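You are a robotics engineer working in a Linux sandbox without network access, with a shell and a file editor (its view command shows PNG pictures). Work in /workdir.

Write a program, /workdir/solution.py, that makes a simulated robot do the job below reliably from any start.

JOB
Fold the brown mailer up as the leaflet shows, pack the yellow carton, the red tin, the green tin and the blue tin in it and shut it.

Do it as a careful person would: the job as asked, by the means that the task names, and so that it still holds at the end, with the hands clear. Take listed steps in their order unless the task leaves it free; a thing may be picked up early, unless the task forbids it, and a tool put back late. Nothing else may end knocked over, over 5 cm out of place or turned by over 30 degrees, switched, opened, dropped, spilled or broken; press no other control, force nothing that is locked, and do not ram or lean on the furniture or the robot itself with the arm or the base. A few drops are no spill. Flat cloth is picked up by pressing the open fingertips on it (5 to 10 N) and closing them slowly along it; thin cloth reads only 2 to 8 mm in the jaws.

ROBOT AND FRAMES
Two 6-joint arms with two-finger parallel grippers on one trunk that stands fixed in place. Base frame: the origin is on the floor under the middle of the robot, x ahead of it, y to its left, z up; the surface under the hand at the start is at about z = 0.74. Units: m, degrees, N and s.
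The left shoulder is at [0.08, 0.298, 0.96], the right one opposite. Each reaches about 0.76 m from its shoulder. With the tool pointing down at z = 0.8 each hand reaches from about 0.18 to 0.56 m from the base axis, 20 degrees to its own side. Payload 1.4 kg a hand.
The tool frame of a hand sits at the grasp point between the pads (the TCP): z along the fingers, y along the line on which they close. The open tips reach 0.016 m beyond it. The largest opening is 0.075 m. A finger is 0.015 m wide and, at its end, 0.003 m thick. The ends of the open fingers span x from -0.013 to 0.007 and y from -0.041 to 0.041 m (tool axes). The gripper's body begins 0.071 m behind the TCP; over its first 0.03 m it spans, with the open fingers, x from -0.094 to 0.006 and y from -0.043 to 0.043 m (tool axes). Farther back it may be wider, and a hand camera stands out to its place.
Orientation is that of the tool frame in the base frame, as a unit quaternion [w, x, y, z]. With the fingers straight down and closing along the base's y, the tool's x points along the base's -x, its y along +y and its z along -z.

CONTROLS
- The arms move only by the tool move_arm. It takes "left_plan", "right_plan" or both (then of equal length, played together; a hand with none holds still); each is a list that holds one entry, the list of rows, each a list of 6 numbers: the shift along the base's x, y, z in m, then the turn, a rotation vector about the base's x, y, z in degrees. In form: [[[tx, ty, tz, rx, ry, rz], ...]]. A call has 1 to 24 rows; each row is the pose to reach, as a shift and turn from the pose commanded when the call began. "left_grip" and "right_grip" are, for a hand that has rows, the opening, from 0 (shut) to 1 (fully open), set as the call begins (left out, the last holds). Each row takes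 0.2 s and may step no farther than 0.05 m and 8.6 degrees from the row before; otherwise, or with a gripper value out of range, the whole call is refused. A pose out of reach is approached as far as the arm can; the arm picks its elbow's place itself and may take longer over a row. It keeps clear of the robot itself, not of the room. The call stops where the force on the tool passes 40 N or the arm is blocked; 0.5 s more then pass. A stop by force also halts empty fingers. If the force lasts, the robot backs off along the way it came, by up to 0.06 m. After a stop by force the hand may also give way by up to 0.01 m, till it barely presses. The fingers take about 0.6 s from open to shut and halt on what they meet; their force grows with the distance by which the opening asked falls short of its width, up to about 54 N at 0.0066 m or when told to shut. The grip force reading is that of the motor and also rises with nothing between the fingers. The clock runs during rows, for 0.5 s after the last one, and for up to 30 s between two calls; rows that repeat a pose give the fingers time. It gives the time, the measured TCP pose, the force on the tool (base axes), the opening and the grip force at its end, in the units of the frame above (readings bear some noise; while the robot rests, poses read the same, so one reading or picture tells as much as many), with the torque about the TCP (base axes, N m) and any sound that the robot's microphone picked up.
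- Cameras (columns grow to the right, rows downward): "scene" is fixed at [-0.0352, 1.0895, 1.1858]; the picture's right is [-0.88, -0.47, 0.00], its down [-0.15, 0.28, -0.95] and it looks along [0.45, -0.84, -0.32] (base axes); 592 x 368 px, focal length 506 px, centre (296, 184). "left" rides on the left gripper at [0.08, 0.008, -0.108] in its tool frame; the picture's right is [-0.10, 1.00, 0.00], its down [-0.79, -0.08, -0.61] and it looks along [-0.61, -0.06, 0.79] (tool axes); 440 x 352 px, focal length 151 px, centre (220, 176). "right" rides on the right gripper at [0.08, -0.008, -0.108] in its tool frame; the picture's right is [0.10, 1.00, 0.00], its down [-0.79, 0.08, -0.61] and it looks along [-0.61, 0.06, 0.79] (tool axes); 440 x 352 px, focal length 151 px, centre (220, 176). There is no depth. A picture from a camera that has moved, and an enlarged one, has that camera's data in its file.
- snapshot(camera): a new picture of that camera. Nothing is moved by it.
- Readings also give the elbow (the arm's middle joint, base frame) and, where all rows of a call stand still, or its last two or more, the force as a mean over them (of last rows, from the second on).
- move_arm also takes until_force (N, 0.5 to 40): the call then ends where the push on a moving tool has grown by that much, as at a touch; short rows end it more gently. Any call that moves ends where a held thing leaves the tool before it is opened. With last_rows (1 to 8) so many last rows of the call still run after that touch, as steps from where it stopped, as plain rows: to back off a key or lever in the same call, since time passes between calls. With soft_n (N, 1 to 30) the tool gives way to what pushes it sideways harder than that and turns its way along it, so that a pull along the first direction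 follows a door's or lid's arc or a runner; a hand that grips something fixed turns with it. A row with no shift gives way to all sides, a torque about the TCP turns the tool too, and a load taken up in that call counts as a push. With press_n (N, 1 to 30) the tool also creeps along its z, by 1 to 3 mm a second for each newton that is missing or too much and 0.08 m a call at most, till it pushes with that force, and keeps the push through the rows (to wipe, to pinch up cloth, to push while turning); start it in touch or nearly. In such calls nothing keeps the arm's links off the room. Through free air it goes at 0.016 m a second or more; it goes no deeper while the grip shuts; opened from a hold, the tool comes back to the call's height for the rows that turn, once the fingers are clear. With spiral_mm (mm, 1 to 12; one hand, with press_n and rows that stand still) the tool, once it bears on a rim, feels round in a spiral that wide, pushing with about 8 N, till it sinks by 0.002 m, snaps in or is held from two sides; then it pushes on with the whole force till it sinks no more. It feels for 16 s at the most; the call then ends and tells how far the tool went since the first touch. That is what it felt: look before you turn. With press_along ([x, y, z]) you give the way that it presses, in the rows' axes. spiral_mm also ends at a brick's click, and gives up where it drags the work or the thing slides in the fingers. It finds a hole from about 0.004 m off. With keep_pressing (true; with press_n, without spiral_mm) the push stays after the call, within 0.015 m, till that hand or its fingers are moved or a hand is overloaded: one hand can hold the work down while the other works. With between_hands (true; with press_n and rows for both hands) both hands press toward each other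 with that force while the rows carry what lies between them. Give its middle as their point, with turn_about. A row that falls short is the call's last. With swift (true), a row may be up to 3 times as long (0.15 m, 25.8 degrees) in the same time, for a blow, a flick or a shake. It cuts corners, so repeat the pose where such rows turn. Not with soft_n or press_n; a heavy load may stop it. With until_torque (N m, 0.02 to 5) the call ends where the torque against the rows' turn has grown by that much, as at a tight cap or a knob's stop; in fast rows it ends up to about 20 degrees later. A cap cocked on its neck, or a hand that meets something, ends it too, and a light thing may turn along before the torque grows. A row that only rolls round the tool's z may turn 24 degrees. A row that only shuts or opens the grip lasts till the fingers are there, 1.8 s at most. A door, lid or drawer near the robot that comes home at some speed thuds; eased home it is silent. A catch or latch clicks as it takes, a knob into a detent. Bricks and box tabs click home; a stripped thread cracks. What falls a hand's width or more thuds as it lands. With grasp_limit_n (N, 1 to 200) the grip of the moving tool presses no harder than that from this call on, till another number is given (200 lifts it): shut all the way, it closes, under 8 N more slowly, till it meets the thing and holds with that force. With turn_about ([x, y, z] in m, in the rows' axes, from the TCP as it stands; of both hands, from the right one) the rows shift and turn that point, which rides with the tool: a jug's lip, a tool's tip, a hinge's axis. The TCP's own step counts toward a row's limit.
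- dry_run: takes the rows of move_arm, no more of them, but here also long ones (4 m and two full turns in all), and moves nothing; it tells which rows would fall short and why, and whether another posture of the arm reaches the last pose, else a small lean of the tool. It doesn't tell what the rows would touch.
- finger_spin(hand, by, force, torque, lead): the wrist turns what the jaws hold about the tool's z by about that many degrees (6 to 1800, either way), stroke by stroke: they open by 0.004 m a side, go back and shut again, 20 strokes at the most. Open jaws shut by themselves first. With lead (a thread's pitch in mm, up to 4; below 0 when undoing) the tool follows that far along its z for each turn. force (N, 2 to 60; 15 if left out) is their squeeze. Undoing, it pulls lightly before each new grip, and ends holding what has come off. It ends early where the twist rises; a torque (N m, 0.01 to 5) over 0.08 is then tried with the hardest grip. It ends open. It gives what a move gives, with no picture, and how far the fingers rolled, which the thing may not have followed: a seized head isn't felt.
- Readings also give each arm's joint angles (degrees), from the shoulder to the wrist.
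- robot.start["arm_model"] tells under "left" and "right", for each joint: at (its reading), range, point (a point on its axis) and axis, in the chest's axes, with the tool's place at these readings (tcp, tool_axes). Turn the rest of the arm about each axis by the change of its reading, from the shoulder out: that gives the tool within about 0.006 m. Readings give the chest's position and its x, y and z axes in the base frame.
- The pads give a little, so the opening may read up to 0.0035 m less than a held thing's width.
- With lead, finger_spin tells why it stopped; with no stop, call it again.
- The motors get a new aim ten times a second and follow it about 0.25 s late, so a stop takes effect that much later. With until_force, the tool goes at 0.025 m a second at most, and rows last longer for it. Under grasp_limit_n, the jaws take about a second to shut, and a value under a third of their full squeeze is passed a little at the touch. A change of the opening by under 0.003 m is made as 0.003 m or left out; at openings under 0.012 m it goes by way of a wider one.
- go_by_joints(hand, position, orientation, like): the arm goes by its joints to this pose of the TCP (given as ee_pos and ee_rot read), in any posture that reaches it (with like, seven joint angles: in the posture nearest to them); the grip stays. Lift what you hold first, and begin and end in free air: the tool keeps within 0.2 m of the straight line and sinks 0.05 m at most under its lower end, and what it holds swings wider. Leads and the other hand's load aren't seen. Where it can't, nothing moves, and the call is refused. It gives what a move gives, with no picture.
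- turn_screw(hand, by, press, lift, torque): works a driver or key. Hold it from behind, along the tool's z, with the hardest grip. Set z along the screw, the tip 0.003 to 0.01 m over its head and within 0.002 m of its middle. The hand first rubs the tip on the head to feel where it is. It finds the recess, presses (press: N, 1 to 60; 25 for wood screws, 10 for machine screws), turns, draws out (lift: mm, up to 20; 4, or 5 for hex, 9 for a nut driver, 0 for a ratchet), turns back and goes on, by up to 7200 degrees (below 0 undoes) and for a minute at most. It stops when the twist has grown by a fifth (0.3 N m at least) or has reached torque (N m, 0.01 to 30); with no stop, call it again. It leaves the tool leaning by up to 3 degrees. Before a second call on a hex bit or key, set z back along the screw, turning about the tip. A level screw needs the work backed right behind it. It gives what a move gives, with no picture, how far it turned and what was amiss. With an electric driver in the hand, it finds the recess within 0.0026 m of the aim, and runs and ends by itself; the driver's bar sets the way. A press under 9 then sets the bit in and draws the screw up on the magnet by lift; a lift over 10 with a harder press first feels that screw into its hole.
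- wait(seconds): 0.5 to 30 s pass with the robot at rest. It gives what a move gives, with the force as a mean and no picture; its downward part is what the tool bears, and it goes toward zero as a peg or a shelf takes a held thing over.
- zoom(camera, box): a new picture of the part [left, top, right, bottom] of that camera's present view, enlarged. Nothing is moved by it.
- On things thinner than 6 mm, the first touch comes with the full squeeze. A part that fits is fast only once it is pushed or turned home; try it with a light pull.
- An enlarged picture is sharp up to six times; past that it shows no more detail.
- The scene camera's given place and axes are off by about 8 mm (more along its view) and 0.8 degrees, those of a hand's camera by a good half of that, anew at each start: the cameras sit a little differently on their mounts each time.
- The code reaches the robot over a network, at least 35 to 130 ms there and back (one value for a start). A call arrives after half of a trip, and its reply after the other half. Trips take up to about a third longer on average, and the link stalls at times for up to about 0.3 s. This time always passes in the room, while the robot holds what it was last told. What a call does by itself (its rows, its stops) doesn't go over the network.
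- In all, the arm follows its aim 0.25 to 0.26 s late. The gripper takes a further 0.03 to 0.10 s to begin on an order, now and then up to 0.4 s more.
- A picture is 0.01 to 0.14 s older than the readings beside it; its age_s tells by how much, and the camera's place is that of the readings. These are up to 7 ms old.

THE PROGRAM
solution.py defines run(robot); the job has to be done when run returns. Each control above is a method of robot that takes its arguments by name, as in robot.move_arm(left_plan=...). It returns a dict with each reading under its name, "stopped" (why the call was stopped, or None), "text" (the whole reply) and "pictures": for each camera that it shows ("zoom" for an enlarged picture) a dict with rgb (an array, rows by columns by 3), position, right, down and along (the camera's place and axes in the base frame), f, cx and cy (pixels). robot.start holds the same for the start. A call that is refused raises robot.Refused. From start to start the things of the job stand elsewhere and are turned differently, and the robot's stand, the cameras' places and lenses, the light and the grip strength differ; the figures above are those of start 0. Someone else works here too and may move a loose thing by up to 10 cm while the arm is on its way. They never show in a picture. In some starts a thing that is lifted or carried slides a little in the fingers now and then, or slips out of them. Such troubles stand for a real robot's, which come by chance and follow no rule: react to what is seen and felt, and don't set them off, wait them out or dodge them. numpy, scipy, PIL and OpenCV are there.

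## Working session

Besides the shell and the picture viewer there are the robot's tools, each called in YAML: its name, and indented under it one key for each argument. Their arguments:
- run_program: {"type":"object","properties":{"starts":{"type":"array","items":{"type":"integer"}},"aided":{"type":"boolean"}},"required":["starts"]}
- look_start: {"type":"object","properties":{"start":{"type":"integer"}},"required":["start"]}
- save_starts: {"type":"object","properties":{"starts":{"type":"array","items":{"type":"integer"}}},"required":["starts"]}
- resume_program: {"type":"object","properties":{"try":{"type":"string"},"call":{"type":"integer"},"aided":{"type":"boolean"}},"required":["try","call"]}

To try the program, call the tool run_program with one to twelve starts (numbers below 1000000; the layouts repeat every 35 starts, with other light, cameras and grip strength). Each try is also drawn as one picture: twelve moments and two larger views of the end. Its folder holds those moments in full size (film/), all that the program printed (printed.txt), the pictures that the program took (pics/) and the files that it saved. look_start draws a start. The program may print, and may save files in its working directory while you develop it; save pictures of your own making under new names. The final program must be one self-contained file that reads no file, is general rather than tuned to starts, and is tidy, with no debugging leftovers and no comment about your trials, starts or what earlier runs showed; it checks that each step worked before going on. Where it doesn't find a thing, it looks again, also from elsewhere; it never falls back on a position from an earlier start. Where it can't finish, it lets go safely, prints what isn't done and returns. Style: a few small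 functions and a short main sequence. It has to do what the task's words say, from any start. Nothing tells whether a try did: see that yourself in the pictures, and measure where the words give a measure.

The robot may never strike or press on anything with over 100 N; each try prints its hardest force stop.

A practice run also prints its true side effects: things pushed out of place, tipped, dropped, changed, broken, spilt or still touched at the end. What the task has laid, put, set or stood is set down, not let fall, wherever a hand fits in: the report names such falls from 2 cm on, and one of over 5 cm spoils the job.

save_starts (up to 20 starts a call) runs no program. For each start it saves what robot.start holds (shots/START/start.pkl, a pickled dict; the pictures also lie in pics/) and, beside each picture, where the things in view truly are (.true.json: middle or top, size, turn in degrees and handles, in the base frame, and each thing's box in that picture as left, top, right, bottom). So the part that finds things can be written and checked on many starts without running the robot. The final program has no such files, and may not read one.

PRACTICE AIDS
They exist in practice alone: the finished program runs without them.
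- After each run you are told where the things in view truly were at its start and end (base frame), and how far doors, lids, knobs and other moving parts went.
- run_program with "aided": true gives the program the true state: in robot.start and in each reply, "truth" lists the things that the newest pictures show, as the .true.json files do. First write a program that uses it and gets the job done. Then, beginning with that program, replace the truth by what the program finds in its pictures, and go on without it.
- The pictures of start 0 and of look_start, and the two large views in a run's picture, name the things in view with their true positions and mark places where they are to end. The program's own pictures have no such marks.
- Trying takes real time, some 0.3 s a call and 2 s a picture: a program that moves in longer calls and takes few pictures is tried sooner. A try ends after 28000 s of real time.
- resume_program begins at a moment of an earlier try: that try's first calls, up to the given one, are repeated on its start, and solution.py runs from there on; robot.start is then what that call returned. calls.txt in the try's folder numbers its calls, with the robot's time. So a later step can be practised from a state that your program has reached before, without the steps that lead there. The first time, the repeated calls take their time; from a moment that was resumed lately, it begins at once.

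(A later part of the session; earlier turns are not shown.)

```bash
cd /workdir && wc -l src/*.py dev/harness.py && cat src/10_geometry.py src/20_mailer.py
```

```text
   178 src/10_geometry.py
   123 src/20_mailer.py
   269 src/30_vision.py
   122 src/40_arm.py
   224 src/50_cell.py
   138 src/60_calibrate.py
   230 src/70_strokes.py
   169 src/75_goods.py
   245 src/80_folding.py
    67 src/85_closing.py
   102 src/86_steps.py
   136 src/88_main.py
   157 dev/harness.py
  2160 total
import copy
import itertools
from functools import partial

import cv2
import numpy as np
from scipy.ndimage import map_coordinates
from scipy.optimize import least_squares
from scipy.spatial.transform import Rotation

SIDE = {'left': 1, 'right': -1}
OTHER = {'left': 'right', 'right': 'left'}
TABLE = 0.74
X, Y, Z = np.eye(3)


class Failed(Exception):
    """A step could not be done."""


# ---------------------------------------------------------------- geometry

def unit(v):
    v = np.asarray(v, float)
    return v / np.maximum(np.linalg.norm(v, axis=-1, keepdims=True), 1e-12)


def dot(a, b):
    return (a * b).sum(-1)


def sind(deg):
    return np.sin(np.radians(deg))


def cosd(deg):
    return np.cos(np.radians(deg))


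def angle(y, x):
    return np.degrees(np.arctan2(y, x))


def rot(axis, deg):
    return Rotation.from_rotvec(unit(axis) * np.radians(deg)).as_matrix()


def rotvec(R):
    return Rotation.from_matrix(R).as_rotvec(degrees=True)


def pose(p=(0, 0, 0), R=np.eye(3)):
    p, R = np.asarray(p, float), np.asarray(R, float)
    T = np.zeros(np.broadcast_shapes(p.shape[:-1], R.shape[:-2]) + (4, 4))
    T[..., :3, :3], T[..., :3, 3], T[..., 3, 3] = R, p, 1
    return T


def small(x):
    """A pose from a shift in mm and a rotation vector in degrees."""
    return pose(np.asarray(x[:3]) / 1000, cv2.Rodrigues(np.radians(np.asarray(x[3:6], float)))[0])


def inv(T):
    R = np.swapaxes(T[..., :3, :3], -1, -2)
    return pose(-(R @ T[..., :3, 3:])[..., 0], R)


def apply(T, points):
    return np.asarray(points, float) @ T[:3, :3].T + T[:3, 3]


def turn_about(point, axis, deg):
    R = cv2.Rodrigues(unit(axis) * np.radians(deg))[0]
    return pose(point - R @ point, R)


def offset(A, B):
    """Shift (m) and turn (degrees) that lead from pose A to pose B."""
    return np.r_[B[:3, 3] - A[:3, 3], rotvec(B[:3, :3] @ A[:3, :3].T)]


def shifted(A, step):
    return pose(A[:3, 3] + step[:3], cv2.Rodrigues(np.radians(step[3:]))[0] @ A[:3, :3])


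def distance(A, B):
    step = offset(A, B)
    return np.linalg.norm(step[:3]), np.linalg.norm(step[3:])


def within(A, B, shift, turn):
    return np.less(distance(A, B), (shift, turn)).all()


def moved(poses, shift):
    return pose(shift) @ poses


def blend(A, B, share):
    return shifted(A, offset(A, B) * share)


def in_steps(rows, shift, turn):
    """Rows of poses (one for each hand) that lead from the first of these rows through the others in short steps."""
    steps = []
    for last, row in zip(rows, rows[1:]):
        count = int(np.max([np.divide(distance(A, B), (shift, turn)) for A, B in zip(last, row)])) + 1
        steps += [[blend(A, B, (i + 1) / count) for A, B in zip(last, row)] for i in range(count)]
    return np.array(steps)


def on_table(x, y, yaw):
    return pose([x, y, TABLE], rot(Z, yaw))


def axes(z, x_hint):
    z = unit(z)
    x = unit(x_hint - z * dot(z, x_hint)[..., None])
    return np.stack([x, np.cross(z, x), z], -1)


def leaning(lean, toward, spin=0):
    """Fingers down, with the hand leaning toward a compass angle; without spin, one finger lies over the other."""
    back = cosd(toward) * X + sind(toward) * Y
    return axes(-sind(lean) * back - cosd(lean) * Z, np.cross(Z, back)) @ rot(Z, spin)


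DOWN = axes(-Z, -X)


# ---------------------------------------------------------------- arm kinematics

UPPER_ARM, FOREARM, FOREARM_BEND, WRIST_LINK = 0.264, 0.2522, 13.78, 0.074
WRIST = np.array([-0.0441, 0, -0.1665])
JOINT_RANGE = np.array([[-148, 173], [-88, 118], [30, 175], [-88, 88], [2, 178], [-118, 118]], float)


def arm_plane(side, swing):
    heading = -side * swing[..., None]
    return cosd(heading) * X + sind(heading) * Y, cosd(heading) * Y - sind(heading) * X


def forward(side, q):
    """Tool pose, and shoulder, elbow, wrist joint and wrist centre, for joint angles q."""
    out, across = arm_plane(side, q[..., 0])
    pitch = np.cumsum(q[..., 1:4], -1) - [0, FOREARM_BEND, 0]
    links = [sind(pitch[..., i, None]) * out + cosd(pitch[..., i, None]) * Z for i in range(3)]
    joints = [np.array([0.06, 0.3 * side, 0.96]) + 0.02 * out]
    for link, length in zip(links, (UPPER_ARM, FOREARM, WRIST_LINK)):
        joints.append(joints[-1] + length * link)
    z = sind(q[..., 4, None]) * links[2] - side * cosd(q[..., 4, None]) * across
    level = np.cross(across, links[2])
    R = axes(z, cosd(q[..., 5, None]) * level - side * sind(q[..., 5, None]) * np.cross(z, level))
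    return pose(joints[-1] - R @ WRIST, R), np.stack(joints, -2)


def inverse(side, T):
    """Joint angles for tool poses T; out of reach shows as an elbow angle below its range."""
    x, z = T[..., :3, 0], T[..., :3, 2]
    wrist = T[..., :3, 3] + T[..., :3, :3] @ WRIST - [0.06, 0.3 * side, 0.96]
    swing = -side * angle(wrist[..., 1], wrist[..., 0])
    out, across = arm_plane(side, np.asarray(swing))
    link = unit(z - across * dot(z, across)[..., None])
    level = np.cross(across, link)
    joint = wrist - WRIST_LINK * link - 0.02 * out
    bend = (dot(joint, joint) - UPPER_ARM ** 2 - FOREARM ** 2) / (2 * UPPER_ARM * FOREARM)
    elbow = np.degrees(np.arccos(np.clip(bend, -1, 1)))
    lift = angle(dot(joint, out), joint[..., 2]) - angle(FOREARM * sind(elbow), UPPER_ARM + FOREARM * cosd(elbow))
    elbow = elbow + FOREARM_BEND
    pitch = angle(dot(link, out), link[..., 2]) % 360
    return np.stack([swing, lift, elbow, pitch - lift - elbow, angle(dot(z, link), -side * dot(z, across)),
                     angle(-side * dot(x, np.cross(z, level)), dot(x, level))], -1)


def joint_room(q):
    """Degrees left to the nearest joint limit."""
    return np.minimum(q - JOINT_RANGE[:, 0], JOINT_RANGE[:, 1] - q).min(-1)


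# ---------------------------------------------------------------- the mailer as a tree of hinged panels

CARD = 0.0028


class Panel:
    """A convex piece of the flat blank (mm; x runs from front to lid, y to the left), hinged along its first edge."""

    def __init__(self, parent, outline, creases=(0,), mirror=(1, 1)):
        self.parent, self.creases = parent, creases
        self.outline = np.c_[np.array(outline) * mirror / 1000, np.full(len(outline), CARD / 2)]
        self.edges = np.roll(self.outline, -1, 0) - self.outline
        normals = unit(np.cross(self.edges, Z))
        self.normals = normals * np.sign(dot(normals, self.outline - self.outline.mean(0)))[:, None]
        self.hinge = self.outline[:2].mean(0)
        self.out = -self.normals[0]
        self.axis = np.cross(self.out, Z)

    def beyond(self, points):
        """How far points of the flat blank lie outside the outline (negative within)."""
        return (points @ self.normals.T - dot(self.normals, self.outline)).max(-1)


def blank():
    wall = [(64, -100), (64, 100), (128.6, 100), (128.6, -100)]
    ear = [(127.3, 100), (66.8, 100), (67.5, 157), (70, 160.3), (111.5, 160.3), (125.5, 134)]
    tuck = [(253.3, -88), (253.3, 88), (296, 88), (308.5, 82.5), (313.8, 70), (313.8, -70), (308.5, -82.5), (296, -88)]
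    wing = [(248.7, 91.6), (130.5, 91.6), (140, 114.6), (160, 133.6), (185, 148.4), (229, 148.4)]
    panels = {
        'base': Panel(None, [(-64, -103.2), (-64, 103.2), (64, 103.2), (64, -103.2)], (0, 1, 2, 3)),
        'front': Panel('base', wall, (0, 1, 3), (-1, 1)),
        'back': Panel('base', wall, (0, 1, 2, 3)),
        'lid': Panel('back', [(128.6, -91.6), (128.6, 91.6), (253.3, 91.6), (253.3, -91.6)], (0, 1, 2, 3)),
        'tuck': Panel('lid', tuck)}
    for name, s in SIDE.items():
        panels.update({
            name + ' front ear': Panel('front', ear, mirror=(-1, s)),
            name + ' back ear': Panel('back', ear, mirror=(1, s)),
            name + ' wing': Panel('lid', wing, mirror=(1, s)),
            name + ' outer': Panel('base', [(-65.3, 103.2), (65.3, 103.2), (65.3, 168.3), (-65.3, 168.3)], (0, 2), (1, s)),
            name + ' top': Panel(name + ' outer', [(-62, 168.3), (62, 168.3), (62, 175.2), (-62, 175.2)], (0, 2), (1, s)),
            name + ' inner': Panel(name + ' top', [(-61.7, 175.2), (61.7, 175.2), (58.8, 238.5), (-58.8, 238.5)],
                                   mirror=(1, s))})
    return panels


PANELS = blank()
HINGES = list(PANELS)[1:]


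def lineage(name):
    return [name] + lineage(PANELS[name].parent) if name != 'base' else []


class Mailer:
    """Where the mailer stands and how far each crease is folded (degrees)."""

    def __init__(self, place, angles=None):
        self.place = place
        self.angles = dict.fromkeys(HINGES, 0.0) | (angles or {})
        self.frames = {'base': place}
        for name in HINGES:
            panel = PANELS[name]
            self.frames[name] = self.frames[panel.parent] @ turn_about(panel.hinge, panel.axis, self.angles[name])

    def folded(self, angles):
        return Mailer(self.place, self.angles | angles)

    def at(self, place):
        return Mailer(place, self.angles)

    def slid(self, goal, count):
        return [self.at(blend(self.place, goal, share)) for share in np.linspace(0, 1, count)]

    def rim(self):
        frames = np.array(list(self.frames.values()))[EDGE_PANEL]
        return (frames[:, :3, :3] @ EDGE_POINT[..., None])[..., 0] + frames[:, :3, 3]

    def point(self, name, along, out, above=0.0):
        """A point of a panel: along its hinge, out from it, and above its inner face."""
        panel = PANELS[name]
        return apply(self.frames[name], panel.hinge + along * np.abs(panel.axis) + out * panel.out + above * Z)

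    def way(self, name, vector):
        return self.frames[name][:3, :3] @ vector

    def clearance(self, points, names=PANELS):
        """Distance from the points to the nearest of these panels."""
        least = np.full(points.shape[:-1], np.inf)
        for name in names:
            local = apply(inv(self.frames[name]), points)
            least = np.minimum(least, np.hypot(np.maximum(PANELS[name].beyond(local), 0), local[..., 2] - CARD / 2))
        return least - CARD / 2

    def hits(self, eye, points):
        """For each panel, where rays from the eye meet it: 1 at the given points, infinite for a miss."""
        shares = []
        for name, panel in PANELS.items():
            back = inv(self.frames[name])
            start, ray = apply(back, eye), (points - eye) @ back[:3, :3].T
            share = (CARD / 2 - start[2]) / (ray[:, 2] + 1e-12)
            shares.append(np.where((share > 0) & (panel.beyond(start + share[:, None] * ray) < 0), share, np.inf))
        return np.array(shares).T


def edge_samples():
    """Points along all panel edges: panel number, place, outward normal, and whether the edge is a crease."""
    rows = []
    for number, panel in enumerate(PANELS.values()):
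        for i, (start, edge, normal) in enumerate(zip(panel.outline, panel.edges, panel.normals)):
            length = np.linalg.norm(edge)
            for step in np.arange(0.004, length - 0.003, 0.004):
                p = start + edge * step / length
                notch, tab = p[0] < -0.128 and abs(p[1]) < 0.013, abs(p[1]) > 0.238 and 0.019 < abs(p[0]) < 0.05
                if not notch and not tab:
                    rows.append((number, p, normal, i in panel.creases))
    return [np.array(column) for column in zip(*rows)]


EDGE_PANEL, EDGE_POINT, EDGE_NORMAL, EDGE_CREASE = edge_samples()
CARRIES = np.array([[hinge in lineage(name) for hinge in HINGES] for name in PANELS])
```

```bash
cd /workdir && cat src/40_arm.py src/50_cell.py
```

```text
# ---------------------------------------------------------------- one arm: its true pose and the room it takes

TIP, TIP_HALF = np.array([-0.001, 0, 0.016]), np.array([0.008, 0.003, 0])
FULL_GAP = 0.075
SOFTNESS = np.array([0.12, 0.14, 0.22, 2.6, 2.8, 2.5])  # degrees that a joint gives way for each N m
MOST_LEAD = np.array([0.7, 0.8, 1.0, 4.5, 4.5, 3.0])


def finger_balls():
    """Balls (x, y, z, radius) that fill one finger, with its pad on y = 0."""
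    balls = []
    for up, thick, wide in [(2, 4, 13), (6, 4, 17), (10, 4, 20), (15, 5, 25), (20, 5, 29), (26, 6, 34), (33, 8, 40),
                            (42, 12, 48), (53, 17, 60), (68, 22, 95)]:
        count = int(np.ceil((wide - thick) / max(thick, 5))) + 1
        balls += [(x, max(thick / 2 - 1, 0), 16 - up, thick / 2) for x in np.linspace(6 - thick / 2, 6 - wide + thick / 2, count)]
    return np.array(balls) / 1000


FINGER = finger_balls()
HAND = np.array([(x, y, -76, 14) for x in (-8, -32, -56, -80) for y in (-26, 0, 26)]
                + [(-44, 0, z, 31) for z in (-105, -135, -165)] + [(-80, 0, -100, 16), (90, 0, -120, 22)]
                + [(x, 0, -120, 11) for x in (0, 20, 40, 60)]) / 1000


def hand_balls(gap):
    finger = FINGER + [0, gap / 2, 0, 0]
    return np.vstack([finger, finger * [1, -1, 1, 1], HAND])


class Arm:
    """The motors' readings of an arm, and the corrections that turn them into its true pose."""

    def __init__(self, name, start):
        self.name, self.side = name, SIDE[name]
        self.read(start)
        self.slacken()
        self.command = self.reading
        self.mount = inv(self.reading) @ stated_pose(start['pictures'][name])
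        self.eye = self.mount
        self.errors = np.zeros(18)
        self.load = np.zeros((0, 4))

    def slacken(self):
        """Aim at where the arm is, with no push."""
        self.goal, self.lead, self.push, self.push_at = self.q, np.zeros(6), np.zeros(3), TIP

    def read(self, reply):
        w, x, y, z = reply[self.name + '_ee_rot']
        self.reading = pose(reply[self.name + '_ee_pos'], Rotation.from_quat([x, y, z, w]).as_matrix())
        self.q = inverse(self.side, self.reading)
        self.gap = reply[self.name + '_finger_gap']
        self.force = np.array(reply[self.name + '_wrist_force'])

    def ends(self, errors):
        """Corrections at the shoulder and at the hand."""
        shoulder = pose([0.06, 0.3 * self.side, 0.96])
        return shoulder @ small(errors[6:12]) @ inv(shoulder), small(errors[12:]) @ self.mount @ inv(self.eye)

    def tool_at(self, q, errors=None):
        errors = self.errors if errors is None else errors
        base, hand = self.ends(errors)
        return base @ forward(self.side, q + errors[:6])[0] @ hand

    def joints_for(self, tools):
        base, hand = self.ends(self.errors)
        return inverse(self.side, inv(base) @ tools @ inv(hand)) - self.errors[:6]

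    @property
    def tool(self):
        return self.tool_at(self.q)

    @property
    def aim(self):
        return self.tool_at(self.goal)

    @property
    def tip(self):
        return apply(self.tool, TIP)

    @property
    def camera(self):
        return self.tool @ self.eye

    def commands(self, q):
        """Poses to ask for, so that the soft joints stand at q while the hand exerts its push."""
        points = forward(self.side, q[:, None] + np.eye(7, 6) * 0.01)[0] @ np.r_[self.push_at, 1]
        torques = (points[:, :6, :3] - points[:, 6:, :3]) @ self.push / np.radians(0.01)
        return forward(self.side, q + self.lead + SOFTNESS * torques)[0]

    def balls(self, q, gap=None):
        """Centres and radii of balls that fill the hand and the arm at joint angles q."""
        tools, joints = self.tool_at(q), forward(self.side, q + self.errors[:6])[1]
        hand = np.vstack([hand_balls(self.gap if gap is None else gap), self.load])
        centres = [hand[:, :3] @ np.swapaxes(tools[..., :3, :3], -1, -2) + tools[..., None, :3, 3]]
        radii = [hand[:, 3]]
        for i, (count, radius) in enumerate([(4, 0.042), (7, 0.037), (2, 0.035)]):
            share = np.linspace(0 if i else 0.3, 1, count, endpoint=False)[:, None]
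            centres.append(joints[..., i, None, :] * (1 - share) + joints[..., i + 1, None, :] * share)
            radii.append([radius] * count)
        motor = unit(np.cross(joints[..., 3, :] - joints[..., 2, :], arm_plane(self.side, q[..., 0])[1]))
        centres.append((joints[..., 3, :] + 0.052 * motor)[..., None, :])
        return np.concatenate(centres, -2), np.concatenate(radii + [[0.038]])


def box_distance(points, low, high):
    return np.linalg.norm(np.maximum(np.maximum(np.array(low) - points, points - np.array(high)), 0), axis=-1)


def ball_gaps(first, second):
    """Least gap between each posture's balls and a second, fixed set of balls."""
    (centres, radii), (others, sizes) = first, second
    square = dot(centres, centres)[..., None] + dot(others, others) - 2 * centres @ others.T
    return (np.sqrt(np.maximum(square, 0)) - sizes - radii[:, None]).min((-1, -2))


def coarse(balls):
    """The same balls without most of the small ones in the fingers."""
    centres, radii = balls
    keep = (radii > 0.005) | (np.arange(len(radii)) % 4 == 0)
    return centres[..., keep, :], np.maximum(radii[keep], 0.006)


# ---------------------------------------------------------------- both arms in the room

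class Cell:
    """The robot and what it knows of the table."""

    def __init__(self, robot):
        self.robot = robot
        self.arms = {name: Arm(name, robot.start) for name in SIDE}
        self.scene = View(robot.start['pictures']['scene'], doubt=(8, 0.8))
        self.mailer, self.leaflet, self.table, self.items = None, None, (0, 1), {}
        self.loose, self.variety = set(), 0
        self.random = np.random.default_rng(0)

    def other(self, arm):
        return self.arms[OTHER[arm.name]]

    def borne(self, points, margin=0.01):
        return (points[..., 0] > self.table[0] + margin) & (points[..., 0] < self.table[1] - margin)

    def room_at(self, points):
        """Distance from the points to the robot's plate and post, the wall and the leaflet."""
        x, y, z = np.moveaxis(apply(inv(self.leaflet), points), -1, 0)
        face = (z * LEAFLET_LEAN - x * LEAFLET_HEIGHT) / np.hypot(LEAFLET_LEAN, LEAFLET_HEIGHT)
        return np.min([box_distance(points, (-0.08, -0.44, 0.8), (0.16, 0.44, 0.86)) - 0.02,
                       box_distance(points, (-0.08, -0.03, 0.8), (-0.01, 0.03, 2)) - 0.02, self.table[1] - points[..., 0],
                       np.max([face, -y, y - LEAFLET_WIDTH, z - LEAFLET_HEIGHT], 0) - 0.005], 0)

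    def fixed_gaps(self, balls):
        """Least gap of each posture to the room and the goods."""
        centres, radii = balls
        gaps = self.room_at(centres)
        for item in self.items.values():
            gaps = np.minimum(gaps, item.distance(centres))
        return (gaps - radii).min(-1)

    def gaps(self, arm, q, gap=None):
        """Least gap of each posture to anything, the table, the mailer and the other arm included."""
        centres, radii = balls = arm.balls(q, gap)
        other = self.other(arm)
        gaps = np.minimum(centres[..., 2] - TABLE, self.mailer.clearance(centres)) - radii
        return np.min([gaps.min(-1), self.fixed_gaps(balls), ball_gaps(coarse(balls), coarse(other.balls(other.q))) - 0.01], 0)

    def play(self, postures, grip=None, **options):
        """Send each arm's postures as rows. Tells whether all of them ran."""
        arms = list(postures)
        rows = np.stack([arm.commands(postures[arm]) for arm in arms], 1)
        steps = in_steps([[arm.command for arm in arms], *rows], 0.048, 8.3)
        if grip is not None:
            options |= {arm.name + '_grip': min(grip / FULL_GAP, 1) for arm in arms}
        for part in np.split(steps, range(24, len(steps), 24)):
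            plans = {arm.name + '_plan': [[offset(arm.command, row).tolist() for row in part[:, i]]] for i, arm in enumerate(arms)}
            reply = self.robot.move_arm(**plans, **options)
            for arm in self.arms.values():
                arm.read(reply)
            short = [arm for arm in self.arms.values() if reply['stopped'] or f'{arm.name} hand out of reach' in reply['text']]
            for arm, last in zip(arms, part[-1]):
                arm.command, arm.goal = last, postures[arm][-1]
            for arm in short:
                arm.command = arm.reading
                if arm in arms or not arm.push.any():
                    arm.slacken()
            for arm in short:
                if arm.push.any():
                    self.play({arm: np.array([arm.goal] * 2)})
            if any(word in (reply['stopped'] or '') for word in ('limit', 'blocked')):
                raise Failed('a hand bumped into something')
            if short:
                return False
        return True

    def follow_both(self, ways, pace=0.008, rest=0, **options):
        """Move tools through true poses on straight lines, by pace a row."""
        rows = in_steps([[arm.aim for arm in ways], *zip(*ways.values())], pace, min(pace * 800, 7))
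        rows = np.concatenate([rows] + [rows[-1:]] * rest)
        return self.play({arm: arm.joints_for(rows[:, i]) for i, arm in enumerate(ways)}, **options)

    def follow(self, arm, tools, **options):
        return self.follow_both({arm: tools}, **options)

    def make_up(self, arm, ways=1, most=1.0):
        """Lead the soft joints by what they stay behind their aim, in these ways. Returns how far that is (m)."""
        miss = offset(arm.tool, arm.aim) * ways
        arm.lead = arm.lead + arm.joints_for(shifted(arm.tool, miss)) - arm.q
        arm.lead = arm.lead / max(np.abs(arm.lead / MOST_LEAD).max() / most, 1)
        return np.linalg.norm(miss[:3])

    def settle(self, arm, within=0.001):
        for _ in range(3):
            if distance(arm.aim, arm.tool)[0] < within:
                break
            self.make_up(arm, most=0.6)
            self.follow(arm, [arm.aim], rest=1)

    def shove(self, arm, tools, most=1.0, lag=0.03, **options):
        """Follow poses against a springy load, which may hold the tool back by the lag at most."""
        for tool in tools:
            if not self.follow(arm, [tool], **options):
                self.follow(arm, [tool], **options)
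            if self.make_up(arm, most=most) > lag:
                raise Failed('the card does not give way')

    def route(self, arm, goal, gap=None, room=0.02):
        """Postures that lead to the goal posture clear of everything, or None."""
        start = arm.q
        near = np.minimum(self.gaps(arm, np.array([start, goal]), gap) - 0.002, room)

        def line(a, b):
            return np.linspace(a, b, int(np.abs(b - a).max() / 1.5) + 2)

        def free(a, b):
            q = line(a, b)
            need = np.min([near[i] + 0.001 * np.abs(q - end).max(1) for i, end in enumerate((start, goal))], 0)
            return all((self.gaps(arm, q[i::3], gap) >= np.minimum(need[i::3], room)).all() for i in range(min(3, len(q))))

        above = [arm.joints_for(moved(arm.tool_at(q), rise * Z)) for rise in (0.035, 0.07) for q in (start, goal)]
        corners = search_route(start, goal, free, above, self.random)
        return corners and np.vstack([line(a, b)[1:] for a, b in zip(corners, corners[1:])])

    def travel(self, arm, tool, grip=None):
        """Bring the tool to a true pose through free air."""
        goal = arm.joints_for(tool)
        for _ in range(3):
            joints = self.route(arm, goal, None if grip is None else max(grip, arm.gap))
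            if joints is None:
                break
            arm.slacken()
            arrived = self.play({arm: np.vstack([joints[2::3], goal, goal])}, grip)
            if not within(arm.command, arm.reading, 0.008, 2.2):
                arm.command = arm.reading
            elif arrived:
                return
        raise Failed(f'the {arm.name} hand finds no free way')

    def park(self, arm):
        """Bring a hand out of the other one's way."""
        tool = pose([0.27, 0.35 * arm.side - 0.04, 0.98], rot(Z, -55 * arm.side) @ DOWN)
        if not within(arm.tool, tool, 0.02, 5):
            self.travel(arm, tool)

    def look_at(self, arm, points, eye):
        """Bring a hand's camera about to this place, with as many of these points in view as may be."""
        turns = self.random.uniform([-130, -45, -45], [130, 30, 45], (8000, 3))
        R, eyes = Rotation.from_euler('zyx', turns, degrees=True).as_matrix() @ DOWN, self.random.normal(eye, 0.035, (8000, 3))
        tools = pose(eyes - R @ arm.eye[:3, 3], R)
        joints, (right, down, ahead, _) = arm.joints_for(tools), np.moveaxis(inv(tools @ arm.eye) @ np.insert(points, 3, 1, 1).T, 1, 0)
        seen = (np.abs(right) < 1.3 * ahead) & (down > -1.05 * ahead) & (down < -0.12 * ahead)
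        cost = 30 * np.linalg.norm(eyes - eye, axis=1) + 0.01 * np.linalg.norm(joints - arm.q, axis=1) - 10 * seen.mean(1)
        best = np.array([i for i in np.argsort(cost) if joint_room(joints[i]) > 8][:400], int)
        best = best[self.gaps(arm, joints[best]) > 0.03][:40]
        if len(best):
            hidden = [(self.mailer.hits(eyes[i], points) < 0.95).any(1).mean() for i in best]
            self.travel(arm, tools[best[np.argmin(cost[best] + 10 * np.array(hidden))]])

    def scene_view(self):
        """An enlarged picture of the mailer from the scene camera."""
        box = self.scene.box_round(self.mailer.point('back', 0, 0, 0) + 0.05 * Z, 0.7)
        return View(self.robot.zoom(camera='scene', box=box)['pictures']['zoom'], self.scene.camera, (0.3, 0.03))

    def look(self, spans=()):
        """Learn the mailer's place and loose creases anew, some of them within these spans. Tells whether it is all as it seems."""
        views = [self.view(arm) for arm in self.arms.values()] + [self.scene_view()]
        seen = fit_mailer(views, match_silhouette(views, self.mailer, dict(spans)), {name: 5 if name in spans else 3 for name in self.loose})
        if table_share(views, seen) > 0.06:
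            return False
        self.mailer = seen
        for name, (arm, view) in itertools.product(self.items, zip(self.arms.values(), views)):
            item, miss = find_item(view, name)
            if miss < 0.007 and distance(item.place, self.items[name].place)[0] > 0.025:
                self.spot(arm, view, name)
        return True

    def spot(self, arm, view, name):
        """Learn an item's place from a hand's view, enlarged round it. Tells whether it is there."""
        item, miss = find_item(view, name)
        if miss < 0.025:
            item, miss = find_item(self.view(arm, view.box_round(item.place[:3, 3] + 0.01 * Z, 0.18)), name)
        if miss < 0.0035:
            self.items[name] = item
        return miss < 0.0035

    def inspect(self, spans=()):
        """Look the mailer over from both sides; where it is not as expected, from other places too."""
        self.loose |= set(spans)
        for height in (0.3, 0.36, 0.26):
            for arm in sorted(self.arms.values(), key=lambda arm: -arm.tip[2]):
                self.look_at(arm, self.mailer.rim()[::25], self.mailer.place[:3, 3] + [0.04 * arm.side - 0.05, 0.28 * arm.side, height])
            if self.look(spans):
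                return
            spans = {name: (-30, 120) for name in HINGES if name in self.loose}
        raise Failed('the mailer is not as it should be')

    def view(self, arm, box=None, doubt=(2, 0.3)):
        if box is None:
            return View(self.robot.snapshot(camera=arm.name)['pictures'][arm.name], arm.camera, doubt)
        return View(self.robot.zoom(camera=arm.name, box=[int(b) for b in box])['pictures']['zoom'], arm.camera, doubt)


def search_route(start, goal, free, hints, random):
    """Corners of a free way between two postures: two trees grow, to the hints and then at random, till they meet."""
    if free(start, goal):
        return [start, goal]
    trees = [[[start]], [[goal]]]
    for turn in range(600):
        grown, facing = trees[turn % 2], trees[1 - turn % 2]
        aim = start + random.random() * (goal - start) + random.normal(0, 1, 6) * [25, 25, 25, 25, 20, 30]
        aim = np.clip(aim - [0, 15, 0, 0, 0, 0], JOINT_RANGE[:, 0] + [5, 5, 8, 5, 20, 5], JOINT_RANGE[:, 1] - 5)
        branch = min(grown, key=lambda way: np.linalg.norm(way[-1] - aim))
        step = branch[-1] + (aim - branch[-1]) * min(1, random.choice([8, 25, 50]) / np.linalg.norm(aim - branch[-1]))
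        if turn < len(hints) and joint_room(hints[turn]) > 3:
            branch, step = grown[-1], hints[turn]
        if not free(branch[-1], step):
            continue
        grown.append(branch + [step])
        meeting = min(facing, key=lambda way: np.linalg.norm(way[-1] - step))
        if free(step, meeting[-1]):
            corners = (grown[-1] + meeting[::-1])[::1 - 2 * (turn % 2)]
            short = [0]
            while short[-1] < len(corners) - 1:
                short.append(next(j for j in range(len(corners) - 1, short[-1], -1)
                                  if j == short[-1] + 1 or free(corners[short[-1]], corners[j])))
            return [corners[i] for i in short]
    return None
```

```bash
cd /workdir && cat src/70_strokes.py src/75_goods.py
```

```text
# ---------------------------------------------------------------- planning strokes

def touch(R, point, normal, tip=TIP):
    """Tool poses that lay the fingertips on a surface at this point; the normal points to the fingers' side."""
    return pose(point + (np.abs(normal @ R) @ TIP_HALF)[..., None] * normal - R @ tip, R)


def choices(*families):
    """Every mix of some families of values, with its cost; a family maps values to costs."""
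    for mix in itertools.product(*[family.items() for family in families]):
        yield *[value for value, _ in mix], sum(cost for _, cost in mix)


def near(best, step, count, cost):
    """A family of values round the best one, which cost more with each step."""
    return {best + i * step: abs(i) * cost for i in range(-count, count + 1)}


class Stroke:
    """A way of one tool, with the shape that the mailer has at each of its poses."""

    def __init__(self, arm, tools, shapes, gaps, score):
        self.arm, self.tools, self.shapes, self.gaps, self.score = arm, tools, shapes, gaps, score
        self.place = shapes[0].place

    def balls(self):
        balls = [coarse(self.arm.balls(q, gap)) for q, gap in zip(self.arm.joints_for(self.tools), self.gaps)]
        return [np.concatenate(part) for part in zip(*balls)]

    def follow(self, mailer):
        """Go along with a small shift of the mailer."""
        if not within(self.place, mailer.place, 0.01, 4):
            raise Failed('the mailer keeps moving')
        self.tools, self.place = mailer.place @ inv(self.place) @ self.tools, mailer.place


def rank(cell, arm, ways, shapes, gap=0, touched=(), ignored=(), beside=None, count=1, depth=0.03):
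    """The best of these ways (pairs of cost and poses): within reach, with room all round, and cheap.

    The last `depth` of the fingers may meet the touched panels. beside holds balls to keep clear of.
    """
    if not ways:
        return []
    cost, tools = (np.array(column) for column in zip(*ways))
    joints, gap = arm.joints_for(tools), np.broadcast_to(gap, len(shapes))
    reach = joint_room(joints).min(1) - np.maximum(np.abs(np.diff(joints, axis=1)).max((1, 2), initial=0) - 90, 0)
    cost = cost + np.maximum(15 - reach, 0) * 0.5 + cell.random.uniform(0, cell.variety, len(cost))
    order, strokes = [i for i in np.argsort(cost, kind='stable') if reach[i] > 3], []
    others = [name for name in PANELS if name not in touched and name not in ignored]
    for first in range(0, len(order), 40):
        keep = np.array(order[first:first + 40])
        if len(strokes) >= count and strokes[count - 1].score > 12 - cost[keep[0]]:
            break
        room = np.full(len(keep), 0.012)
        for step in np.argsort(np.arange(len(shapes)) % 3, kind='stable'):
            centres, radii = balls = arm.balls(joints[keep, step], gap[step])
            back = np.r_[np.tile(TIP[2] - FINGER[:, 2], 2), np.ones(len(radii) - 2 * len(FINGER))]
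            gaps = [cell.fixed_gaps(balls), (centres[..., 2] - TABLE - radii)[:, back > 0.03].min(1) * 2,
                    (shapes[step].clearance(centres[:, back > depth], touched) - radii[back > depth]).min(1),
                    (shapes[step].clearance(centres, others) - radii).min(1)]
            if beside is not None:
                gaps.append((ball_gaps(coarse(balls), beside) - 0.014) / 2)
            room = np.min([room] + gaps, 0)
            keep, room = keep[room > 0], room[room > 0]
            if not len(keep):
                break
        strokes += [Stroke(arm, tools[i], shapes, gap, left * 1000 - cost[i]) for i, left in zip(keep, room)]
        strokes.sort(key=lambda stroke: -stroke.score)
    return strokes[:count]


def chain(cell, arm, steps, shapes, **rules):
    """The best ways that take one of the poses of each step (pairs of cost and pose), with little change from step to step."""
    chains, totals, last = [[]], np.zeros(1), None
    for ways, shape in zip(steps, shapes):
        options = rank(cell, arm, [(cost, [tool]) for cost, tool in ways], [shape], count=len(ways), **rules)
        if not options:
            return []
        joints, scores = arm.joints_for(np.array([option.tools[0] for option in options])), [option.score for option in options]
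        change = np.abs(joints[:, None] - (joints[:, None] if last is None else last)).max(-1)
        table = totals + np.array(scores)[:, None] - change / 5 - 1000 * (change > 28)
        chains, totals, last = [chains[i] + [option] for i, option in zip(table.argmax(1), options)], table.max(1), joints
    return [Stroke(arm, np.array([step.tools[0] for step in chains[i]]), shapes, chains[i][0].gaps.repeat(len(shapes)),
                   min(step.score for step in chains[i])) for i in np.argsort(-totals)[:3] if totals[i] > -500]


def flat_panels(shapes):
    return [name for name in PANELS if all(shape.frames[name][2, 2] > 0.995 for shape in shapes)]


def side_turn(arm, lean, pitch):
    """The hand leaning to its own side of the mailer, and pitched toward the robot, with the jaws across the side wall."""
    return rot(Y, -pitch * (1 - lean / 54)) @ leaning(lean, arm.side * 90, 90 - 90 * arm.side)


def side_choices():
    return choices(near(0, 0.0125, 2, 1.5), {0: 0, 7: 1, 14: 2, 21: 3.5, 28: 5})


# ---------------------------------------------------------------- holding and sliding the mailer

def approach(cell, stroke, way=None):
    """Come to just short of a stroke's first pose, along the fingers or this way, and see that the mailer is still there."""
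    arm, way = stroke.arm, -stroke.tools[0][:3, 2] if way is None else way
    cell.travel(arm, moved(stroke.tools[0], 0.03 * way), stroke.gaps[0])
    if not cell.other(arm).push.any() and not cell.look():
        raise Failed('the mailer is not where it was')
    stroke.follow(cell.mailer)
    cell.follow(arm, [moved(stroke.tools[0], 0.008 * way)], rest=1)
    cell.settle(arm)


def press_down(cell, arm, tool, force):
    """From just above, press the fingertips down at this pose. Returns how much higher they rest."""
    arm.push = -2 * Z
    cell.follow(arm, [moved(tool, -0.001 * Z)], pace=0.004, rest=1)
    arm.push = -7 * Z
    cell.follow(arm, [tool], rest=1)
    higher = arm.tip[2] - apply(tool, TIP)[2]
    for share in (0.6, 1):
        arm.push = -max(share * force, 7) * Z
        cell.follow(arm, [moved(tool, higher * Z)], rest=1)
    return higher


def let_go(cell, arm, way, gap=None):
    """Stop pushing, open to this gap, and draw the hand away."""
    arm.slacken()
    if gap is not None:
        cell.follow(arm, [arm.aim], grip=gap, rest=3, grasp_limit_n=200)
    cell.follow(arm, [arm.aim, moved(arm.aim, way)], pace=0.015)


class Press:
    """A hold with the open fingertips on the flat card, at some mix of these places; the first ones are the best."""

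    def __init__(self, us, vs):
        self.spots = {(u, v): 100 * (abs(u - us[0]) + abs(v - vs[0])) for u in us for v in vs}

    def ways(self, cell, arm, shapes, beside):
        turns, flat = list(choices(near(0, 15, 12, 0), near(0, 12, 3, 1.5))), flat_panels(shapes)
        R, costs = np.array([rot(Z, spin) @ rot(Y, pitch) @ DOWN for spin, pitch, _ in turns]), np.array([cost for *_, cost in turns])
        place, back, holds = shapes[0].place, pose(-np.r_[np.zeros(len(shapes)), 0.04, 0.08][:, None] * Z), []
        for gap in (FULL_GAP, 0.045):
            ways = []
            for (u, v), extra in self.spots.items():
                tips = [u, v, 0] + np.array([1, -1])[:, None, None] * R[:, :, 1] * (gap / 2 + 0.002)
                borne = np.any([(PANELS[name].beyond(tips) < -0.005).all(0) for name in flat], 0) & cell.borne(apply(place, tips)).all(0)
                ways += [(cost + extra + 70 * (FULL_GAP - gap), place @ tool @ back)
                         for cost, tool in zip(costs[borne], touch(R[borne], np.array([u, v, CARD]), Z))]
            holds += rank(cell, arm, ways, shapes + shapes[:1] * 2, gap, flat, beside=beside, depth=0.02)
        return holds

    def take(self, cell, hold):
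        approach(cell, hold, Z)
        press_down(cell, hold.arm, hold.tools[0], 23)

    def leave(self, cell, arm):
        let_go(cell, arm, -0.08 * arm.tool[:3, 2])


class Pinch:
    """A hold with a finished side wall, or else the front wall, between the jaws."""

    def ways(self, cell, arm, shapes, beside=None):
        grips = [(cost, side_turn(arm, 0, pitch), (along, arm.side * 0.0998, 0.014)) for along, pitch, cost in side_choices()]
        grips += [(cost + 5, rot(X, -arm.side * tilt) @ rot(Z, spin) @ DOWN, (-0.0645, arm.side * along, 0.028 + abs(tilt) / 5000))
                  for along, tilt, spin, cost in choices(near(0.035, 0.015, 2, 0.5), near(10, 10, 4, 0.5), {90: 0, -90: 0})]
        shapes = shapes[:1] + shapes + shapes[-1:]
        places = moved(np.array([shape.place for shape in shapes]), np.r_[0.061, [0] * (len(shapes) - 2), 0.061][:, None] * Z)
        return rank(cell, arm, [(cost, places @ touch(R, np.array(point), Z)) for cost, R, point in grips], shapes, 0.026, beside=beside)

    def take(self, cell, hold):
        approach(cell, hold, Z)
        arm, astride = hold.arm, hold.tools[1:2]
        cell.follow(arm, astride, rest=1)
        cell.settle(arm)
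        cell.follow(arm, astride, grip=0, rest=4, grasp_limit_n=50)
        arm.push = -12 * Z
        cell.follow(arm, astride, rest=1)
        cell.look()

    def leave(self, cell, arm):
        let_go(cell, arm, 0.075 * Z, 0.03)


def drag_ways(cell, shapes):
    """A way for each hand to draw the blank through these shapes with its fingertips on a side panel."""
    strokes = []
    for arm in cell.arms.values():
        ways = [(cost, [shape.place @ touch(leaning(lean, toward, spin), np.array([u, v * arm.side, CARD]), Z) for shape in shapes])
                for u, v, lean, toward, spin, cost in choices(near(0, 0.04, 1, 2), near(0.135, 0.06, 1, 2), {0: 0, 15: 3},
                                                              near(0, 90, 2, 0), near(0, 30, 5, 0))]
        ways = [(cost, tools) for cost, tools in ways if cell.borne(np.array(tools)[:, :3, 3]).all()]
        strokes += rank(cell, arm, ways, shapes, touched=flat_panels(shapes), beside=strokes[0].balls() if strokes else None, depth=0.02)
    return strokes * (len(strokes) == 2)


def drag(cell, strokes):
    cell.park(strokes[1].arm)
    for stroke in strokes:
        cell.travel(stroke.arm, moved(stroke.tools[0], 0.03 * Z), 0)
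    for stroke in strokes:
        approach(cell, stroke, Z)
        stroke.tools = moved(stroke.tools, press_down(cell, stroke.arm, stroke.tools[0], 9) * Z)
    for steps in ([1, 2], [3, 4], [5, 6], [6]):
        for stroke in strokes:
            stroke.arm.push = -9 * Z + 3 * unit(apply(stroke.tools[-1], TIP) - apply(stroke.tools[0], TIP))
        cell.follow_both({stroke.arm: stroke.tools[steps] for stroke in strokes})
        for stroke in strokes:
            cell.make_up(stroke.arm, [1, 1, 0, 1, 1, 1])
    for arm in cell.arms.values():
        arm.slacken()
    cell.follow_both({arm: [arm.aim, moved(arm.aim, 0.05 * Z)] for arm in cell.arms.values()}, pace=0.015)


def pull_ways(cell, shapes):
    """The best way for a hand to draw the box through these shapes by a wall."""
    return sorted([way for arm in cell.arms.values() for way in Pinch().ways(cell, arm, shapes)], key=lambda way: way.score)[-1:]


def pull(cell, strokes):
    hold, = strokes
    cell.park(cell.other(hold.arm))
    Pinch().take(cell, hold)
    hold.arm.push = -3 * Z
    cell.follow(hold.arm, hold.tools[2:-1], rest=1)
    Pinch().leave(cell, hold.arm)


# ---------------------------------------------------------------- moving the goods

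PAD = np.array([-0.001, 0, 0.008])
LOOKOUTS = np.array([(0.4, 0.33, 0), (0.36, 0.55, 0), (0.55, 0.25, 0), (0.3, 0.1, 0)]) + TABLE * Z
PACKED = {'yellow carton': (0.002, -0.056), 'red tin': (-0.022, 0.052), 'green tin': (0.029, 0.031), 'blue tin': (-0.013, -0.005)}


def ring(middle, radius):
    return middle + radius * np.c_[COMPASS, np.zeros(len(COMPASS))]


def locate(cell, names, first=None):
    """Find items in a hand's picture; failing that, look from other places."""
    arms, missing = sorted(cell.arms.values(), key=lambda arm: arm is not first), list(names)
    for arm, lookout in [(arm, None) for arm in arms] + [(arm, at) for at in LOOKOUTS for arm in arms]:
        if lookout is not None:
            cell.park(cell.other(arm))
            cell.look_at(arm, ring(lookout * [1, arm.side, 1], 0.2), lookout * [0.7, arm.side, 1] + 0.36 * Z)
        view = cell.view(arm)
        missing = [name for name in missing if not cell.spot(arm, view, name)]
        if not missing:
            return
    raise Failed(f'the {missing[0]} is nowhere to be seen')


def grasp_ways(cell, arm, item, hold, places, gap, rolls, start=None):
    """The best way down to the item at one of these places (pairs of cost and pose), however it may be turned there."""
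    spins, ways = pose(R=[rot(Z, spin) for spin in range(0, 360, 15 if item.round else 180)]), []
    for roll, (cost, place) in itertools.product(rolls, places):
        tools = place @ spins @ turn_about(-np.sign(roll) * item.size[1] / 2 * Y, X, roll) @ hold
        swings = np.abs(arm.joints_for(tools) - arm.joints_for(tools if start is None else start)).max(1)
        ways += [(cost + abs(roll) / 4 + max(swing - 60, 0) / 60, [moved(tool, rise * Z) for rise in (0.075, 0.04, 0)])
                 for tool, swing in zip(tools, swings)]
    return rank(cell, arm, ways, [cell.mailer] * 3, gap, ignored=flat_panels([cell.mailer]))


def plan_move(cell, name, targets):
    """The strokes that take an item and that put it at one of the targets; both None where there is no way."""
    item, plans = cell.items.pop(name), []
    for pitch, cost in {0: 0, -12: 0.2, -24: 0.5, -33: 1, -42: 1.5, 12: 1, 24: 2}.items():
        R = rot(Y, pitch) @ DOWN
        hold = pose((0.014 + abs(pitch) / 18000) * Z - R @ PAD, R)
        for arm in cell.arms.values():
            if not plans or max(plan[0] for plan in plans) < 23.5 - cost:
                plans += [(take.score + put.score - cost, take, put)
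                          for take in grasp_ways(cell, arm, item, hold, [(0, item.place)], item.size[1] + 0.02, (0, -10, 10))
                          for put in grasp_ways(cell, arm, item, hold, targets, item.size[1] + 0.006, (0, -7, 7, -14, 14), take.tools[0])]
    cell.items[name] = item
    return max(plans, key=lambda plan: plan[0], default=[None] * 3)[1:]


def nudge_ways(cell, name):
    """Ways to slide an item toward the middle of a hand's reach, with the shut fingertips on its top."""
    item, strokes = cell.items.pop(name), []
    foot, shifts = item.place[:3, 3], ring(0, 0.06)[::2]
    room = [other.distance(foot + shifts) for other in cell.items.values()] + [cell.mailer.clearance(foot + shifts), cell.room_at(foot + shifts)]
    for arm in cell.arms.values():
        costs = 100 * np.linalg.norm((foot + shifts - [0.38, 0.3 * arm.side, TABLE]) * [1, 0.5, 1], axis=1) + 200 * np.maximum(0.045 - np.min(room, 0), 0)
        ways = []
        for i, pitch, heading, cost in choices(dict(enumerate(costs)), near(-12, 12, 4, 0.3), near(0, 20, 3, 0)):
            tool = touch(rot(Z, heading) @ rot(Y, pitch) @ DOWN, foot + item.size * Z, Z)
            ways.append((cost, [moved(tool, shift) for shift in (0.035 * Z, 0 * Z, shifts[i], shifts[i] + 0.035 * Z)]))
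        strokes += rank(cell, arm, ways, [cell.mailer] * 4)
    cell.items[name] = item
    return strokes


def nudge(cell, name):
    """Slide an item that no grasp reaches a little nearer."""
    stroke, planned = max(nudge_ways(cell, name), key=lambda way: way.score, default=None), cell.items[name].place
    if stroke is None:
        raise Failed(f'the {name} is out of reach')
    cell.park(cell.other(stroke.arm))
    cell.travel(stroke.arm, stroke.tools[0], 0)
    locate(cell, [name], stroke.arm)
    if within(planned, cell.items[name].place, 0.008, 181) and within(stroke.arm.tool, stroke.tools[0], 0.02, 10):
        cell.follow(stroke.arm, [moved(stroke.tools[1], 0.008 * Z)], rest=1)
        cell.settle(stroke.arm)
        stroke.arm.push = -5 * Z
        cell.follow(stroke.arm, stroke.tools[1:2], pace=0.004, rest=1)
        cell.follow(stroke.arm, stroke.tools[2:3], pace=0.005, rest=1)
        let_go(cell, stroke.arm, 0.04 * Z)
        locate(cell, [name], stroke.arm)


def lower(cell, arm, tool):
    """Come straight down to a pose. Tells whether the hand got there."""
    try:
        cell.follow(arm, [moved(tool, 0.026 * Z)], pace=0.012, rest=1)
        cell.settle(arm)
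        if not cell.follow(arm, [moved(tool, 0.006 * Z)], pace=0.006, rest=1) or distance(arm.tool, arm.aim)[0] > 0.007:
            return False
        cell.make_up(arm, most=0.5)
        return cell.follow(arm, [tool], pace=0.004, rest=1)
    except Failed:
        return False


def take_item(cell, name, targets):
    """Grasp an item where it now lies and lift it. Returns the stroke that puts it down, or None if that failed."""
    take, put = plan_move(cell, name, targets)
    if take is None:
        return nudge(cell, name)
    arm, planned = take.arm, cell.items[name]
    cell.park(cell.other(arm))
    cell.travel(arm, take.tools[0], planned.size[1] + 0.022)
    cell.follow(arm, take.tools[1:2], pace=0.012, rest=1)
    locate(cell, [name], arm)
    item = cell.items[name]
    turn = 0 if item.round else (offset(planned.place, item.place)[5] + 90) % 180 - 90
    if distance(planned.place, item.place)[0] > 0.012 or abs(turn) > 10 or not within(arm.tool, take.tools[1], 0.02, 10):
        return None
    tool = pose(item.place[:3, 3], rot(Z, turn)) @ moved(take.tools[2], -planned.place[:3, 3])
    cell.follow(arm, [moved(tool, 0.04 * Z)])
    if lower(cell, arm, tool):
        cell.follow(arm, [tool], grip=0, rest=5, grasp_limit_n=20)
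        if holds(arm, item):
            del cell.items[name]
            arm.load = np.array([[*apply(inv(tool) @ item.place, item.size * [x, 0, 0.5]), 0.022] for x in (-0.25, 0.25)])
            cell.follow(arm, [moved(tool, 0.06 * Z)], pace=0.012)
            return put
    release(cell, arm, item)
    return None


def holds(arm, item):
    return abs(arm.gap - item.size[1] + 0.001) < 0.004


def release(cell, arm, item):
    cell.follow(arm, [arm.aim], grip=item.size[1] + 0.007, rest=3, grasp_limit_n=200)
    arm.load = np.zeros((0, 4))
    cell.follow(arm, [moved(arm.aim, 0.075 * Z)], pace=0.012)


def move_item(cell, name, targets):
    """Bring an item to one of the targets, and see that it got there."""
    for _ in range(8):
        item = cell.items[name]
        put = take_item(cell, name, targets)
        if put:
            cell.travel(put.arm, put.tools[0])
            if holds(put.arm, item):
                lower(cell, put.arm, moved(put.tools[2], -0.001 * Z))
            release(cell, put.arm, item)
            cell.look_at(put.arm, ring(apply(put.tools[2], PAD), 0.036), put.tools[2][:3, 3] + [-0.04, 0, 0.22])
            locate(cell, [name], put.arm)
            if min(distance(cell.items[name].place, place)[0] for _, place in targets) < 0.012:
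                return
    raise Failed(f'the {name} could not be put in its place')


def clear_away(cell, shapes):
    """Set aside the goods that the mailer would meet as it goes through these shapes. Tells whether there were any."""
    def in_the_way(points, margin):
        room = np.array([shape.clearance(points) for shape in shapes])
        return (room.min(0) < np.minimum(room[0] - 0.004, margin - 0.02)) | (room[-1] < margin)

    names = [name for name, item in cell.items.items() if in_the_way(item.place[:3, 3], 0.08)]
    for name in names:
        spots = np.array([(x, y, TABLE) for x in np.arange(0.26, 0.52, 0.04) for y in np.arange(-0.64, 0.62, 0.04)])
        room = [cell.items[other].distance(spots) for other in cell.items.keys() - {name}] + [shapes[0].clearance(spots), cell.room_at(spots)]
        spots = spots[cell.borne(spots, 0.05) & (np.min(room, 0) > 0.07) & ~in_the_way(spots, 0.1) & (np.abs(spots[:, 1] + 0.08) > 0.41)]
        costs = 10 * np.linalg.norm(spots - cell.items[name].place[:3, 3], axis=1) + 10 * np.abs(spots[:, 0] - 0.36)
        move_item(cell, name, [(costs[i] - costs.min(), on_table(*spots[i, :2], yaw)) for i in np.argsort(costs)[:4]
                               for yaw in ((0,) if cell.items[name].round else (0, 45, 90, 135))])
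    return bool(names)
```

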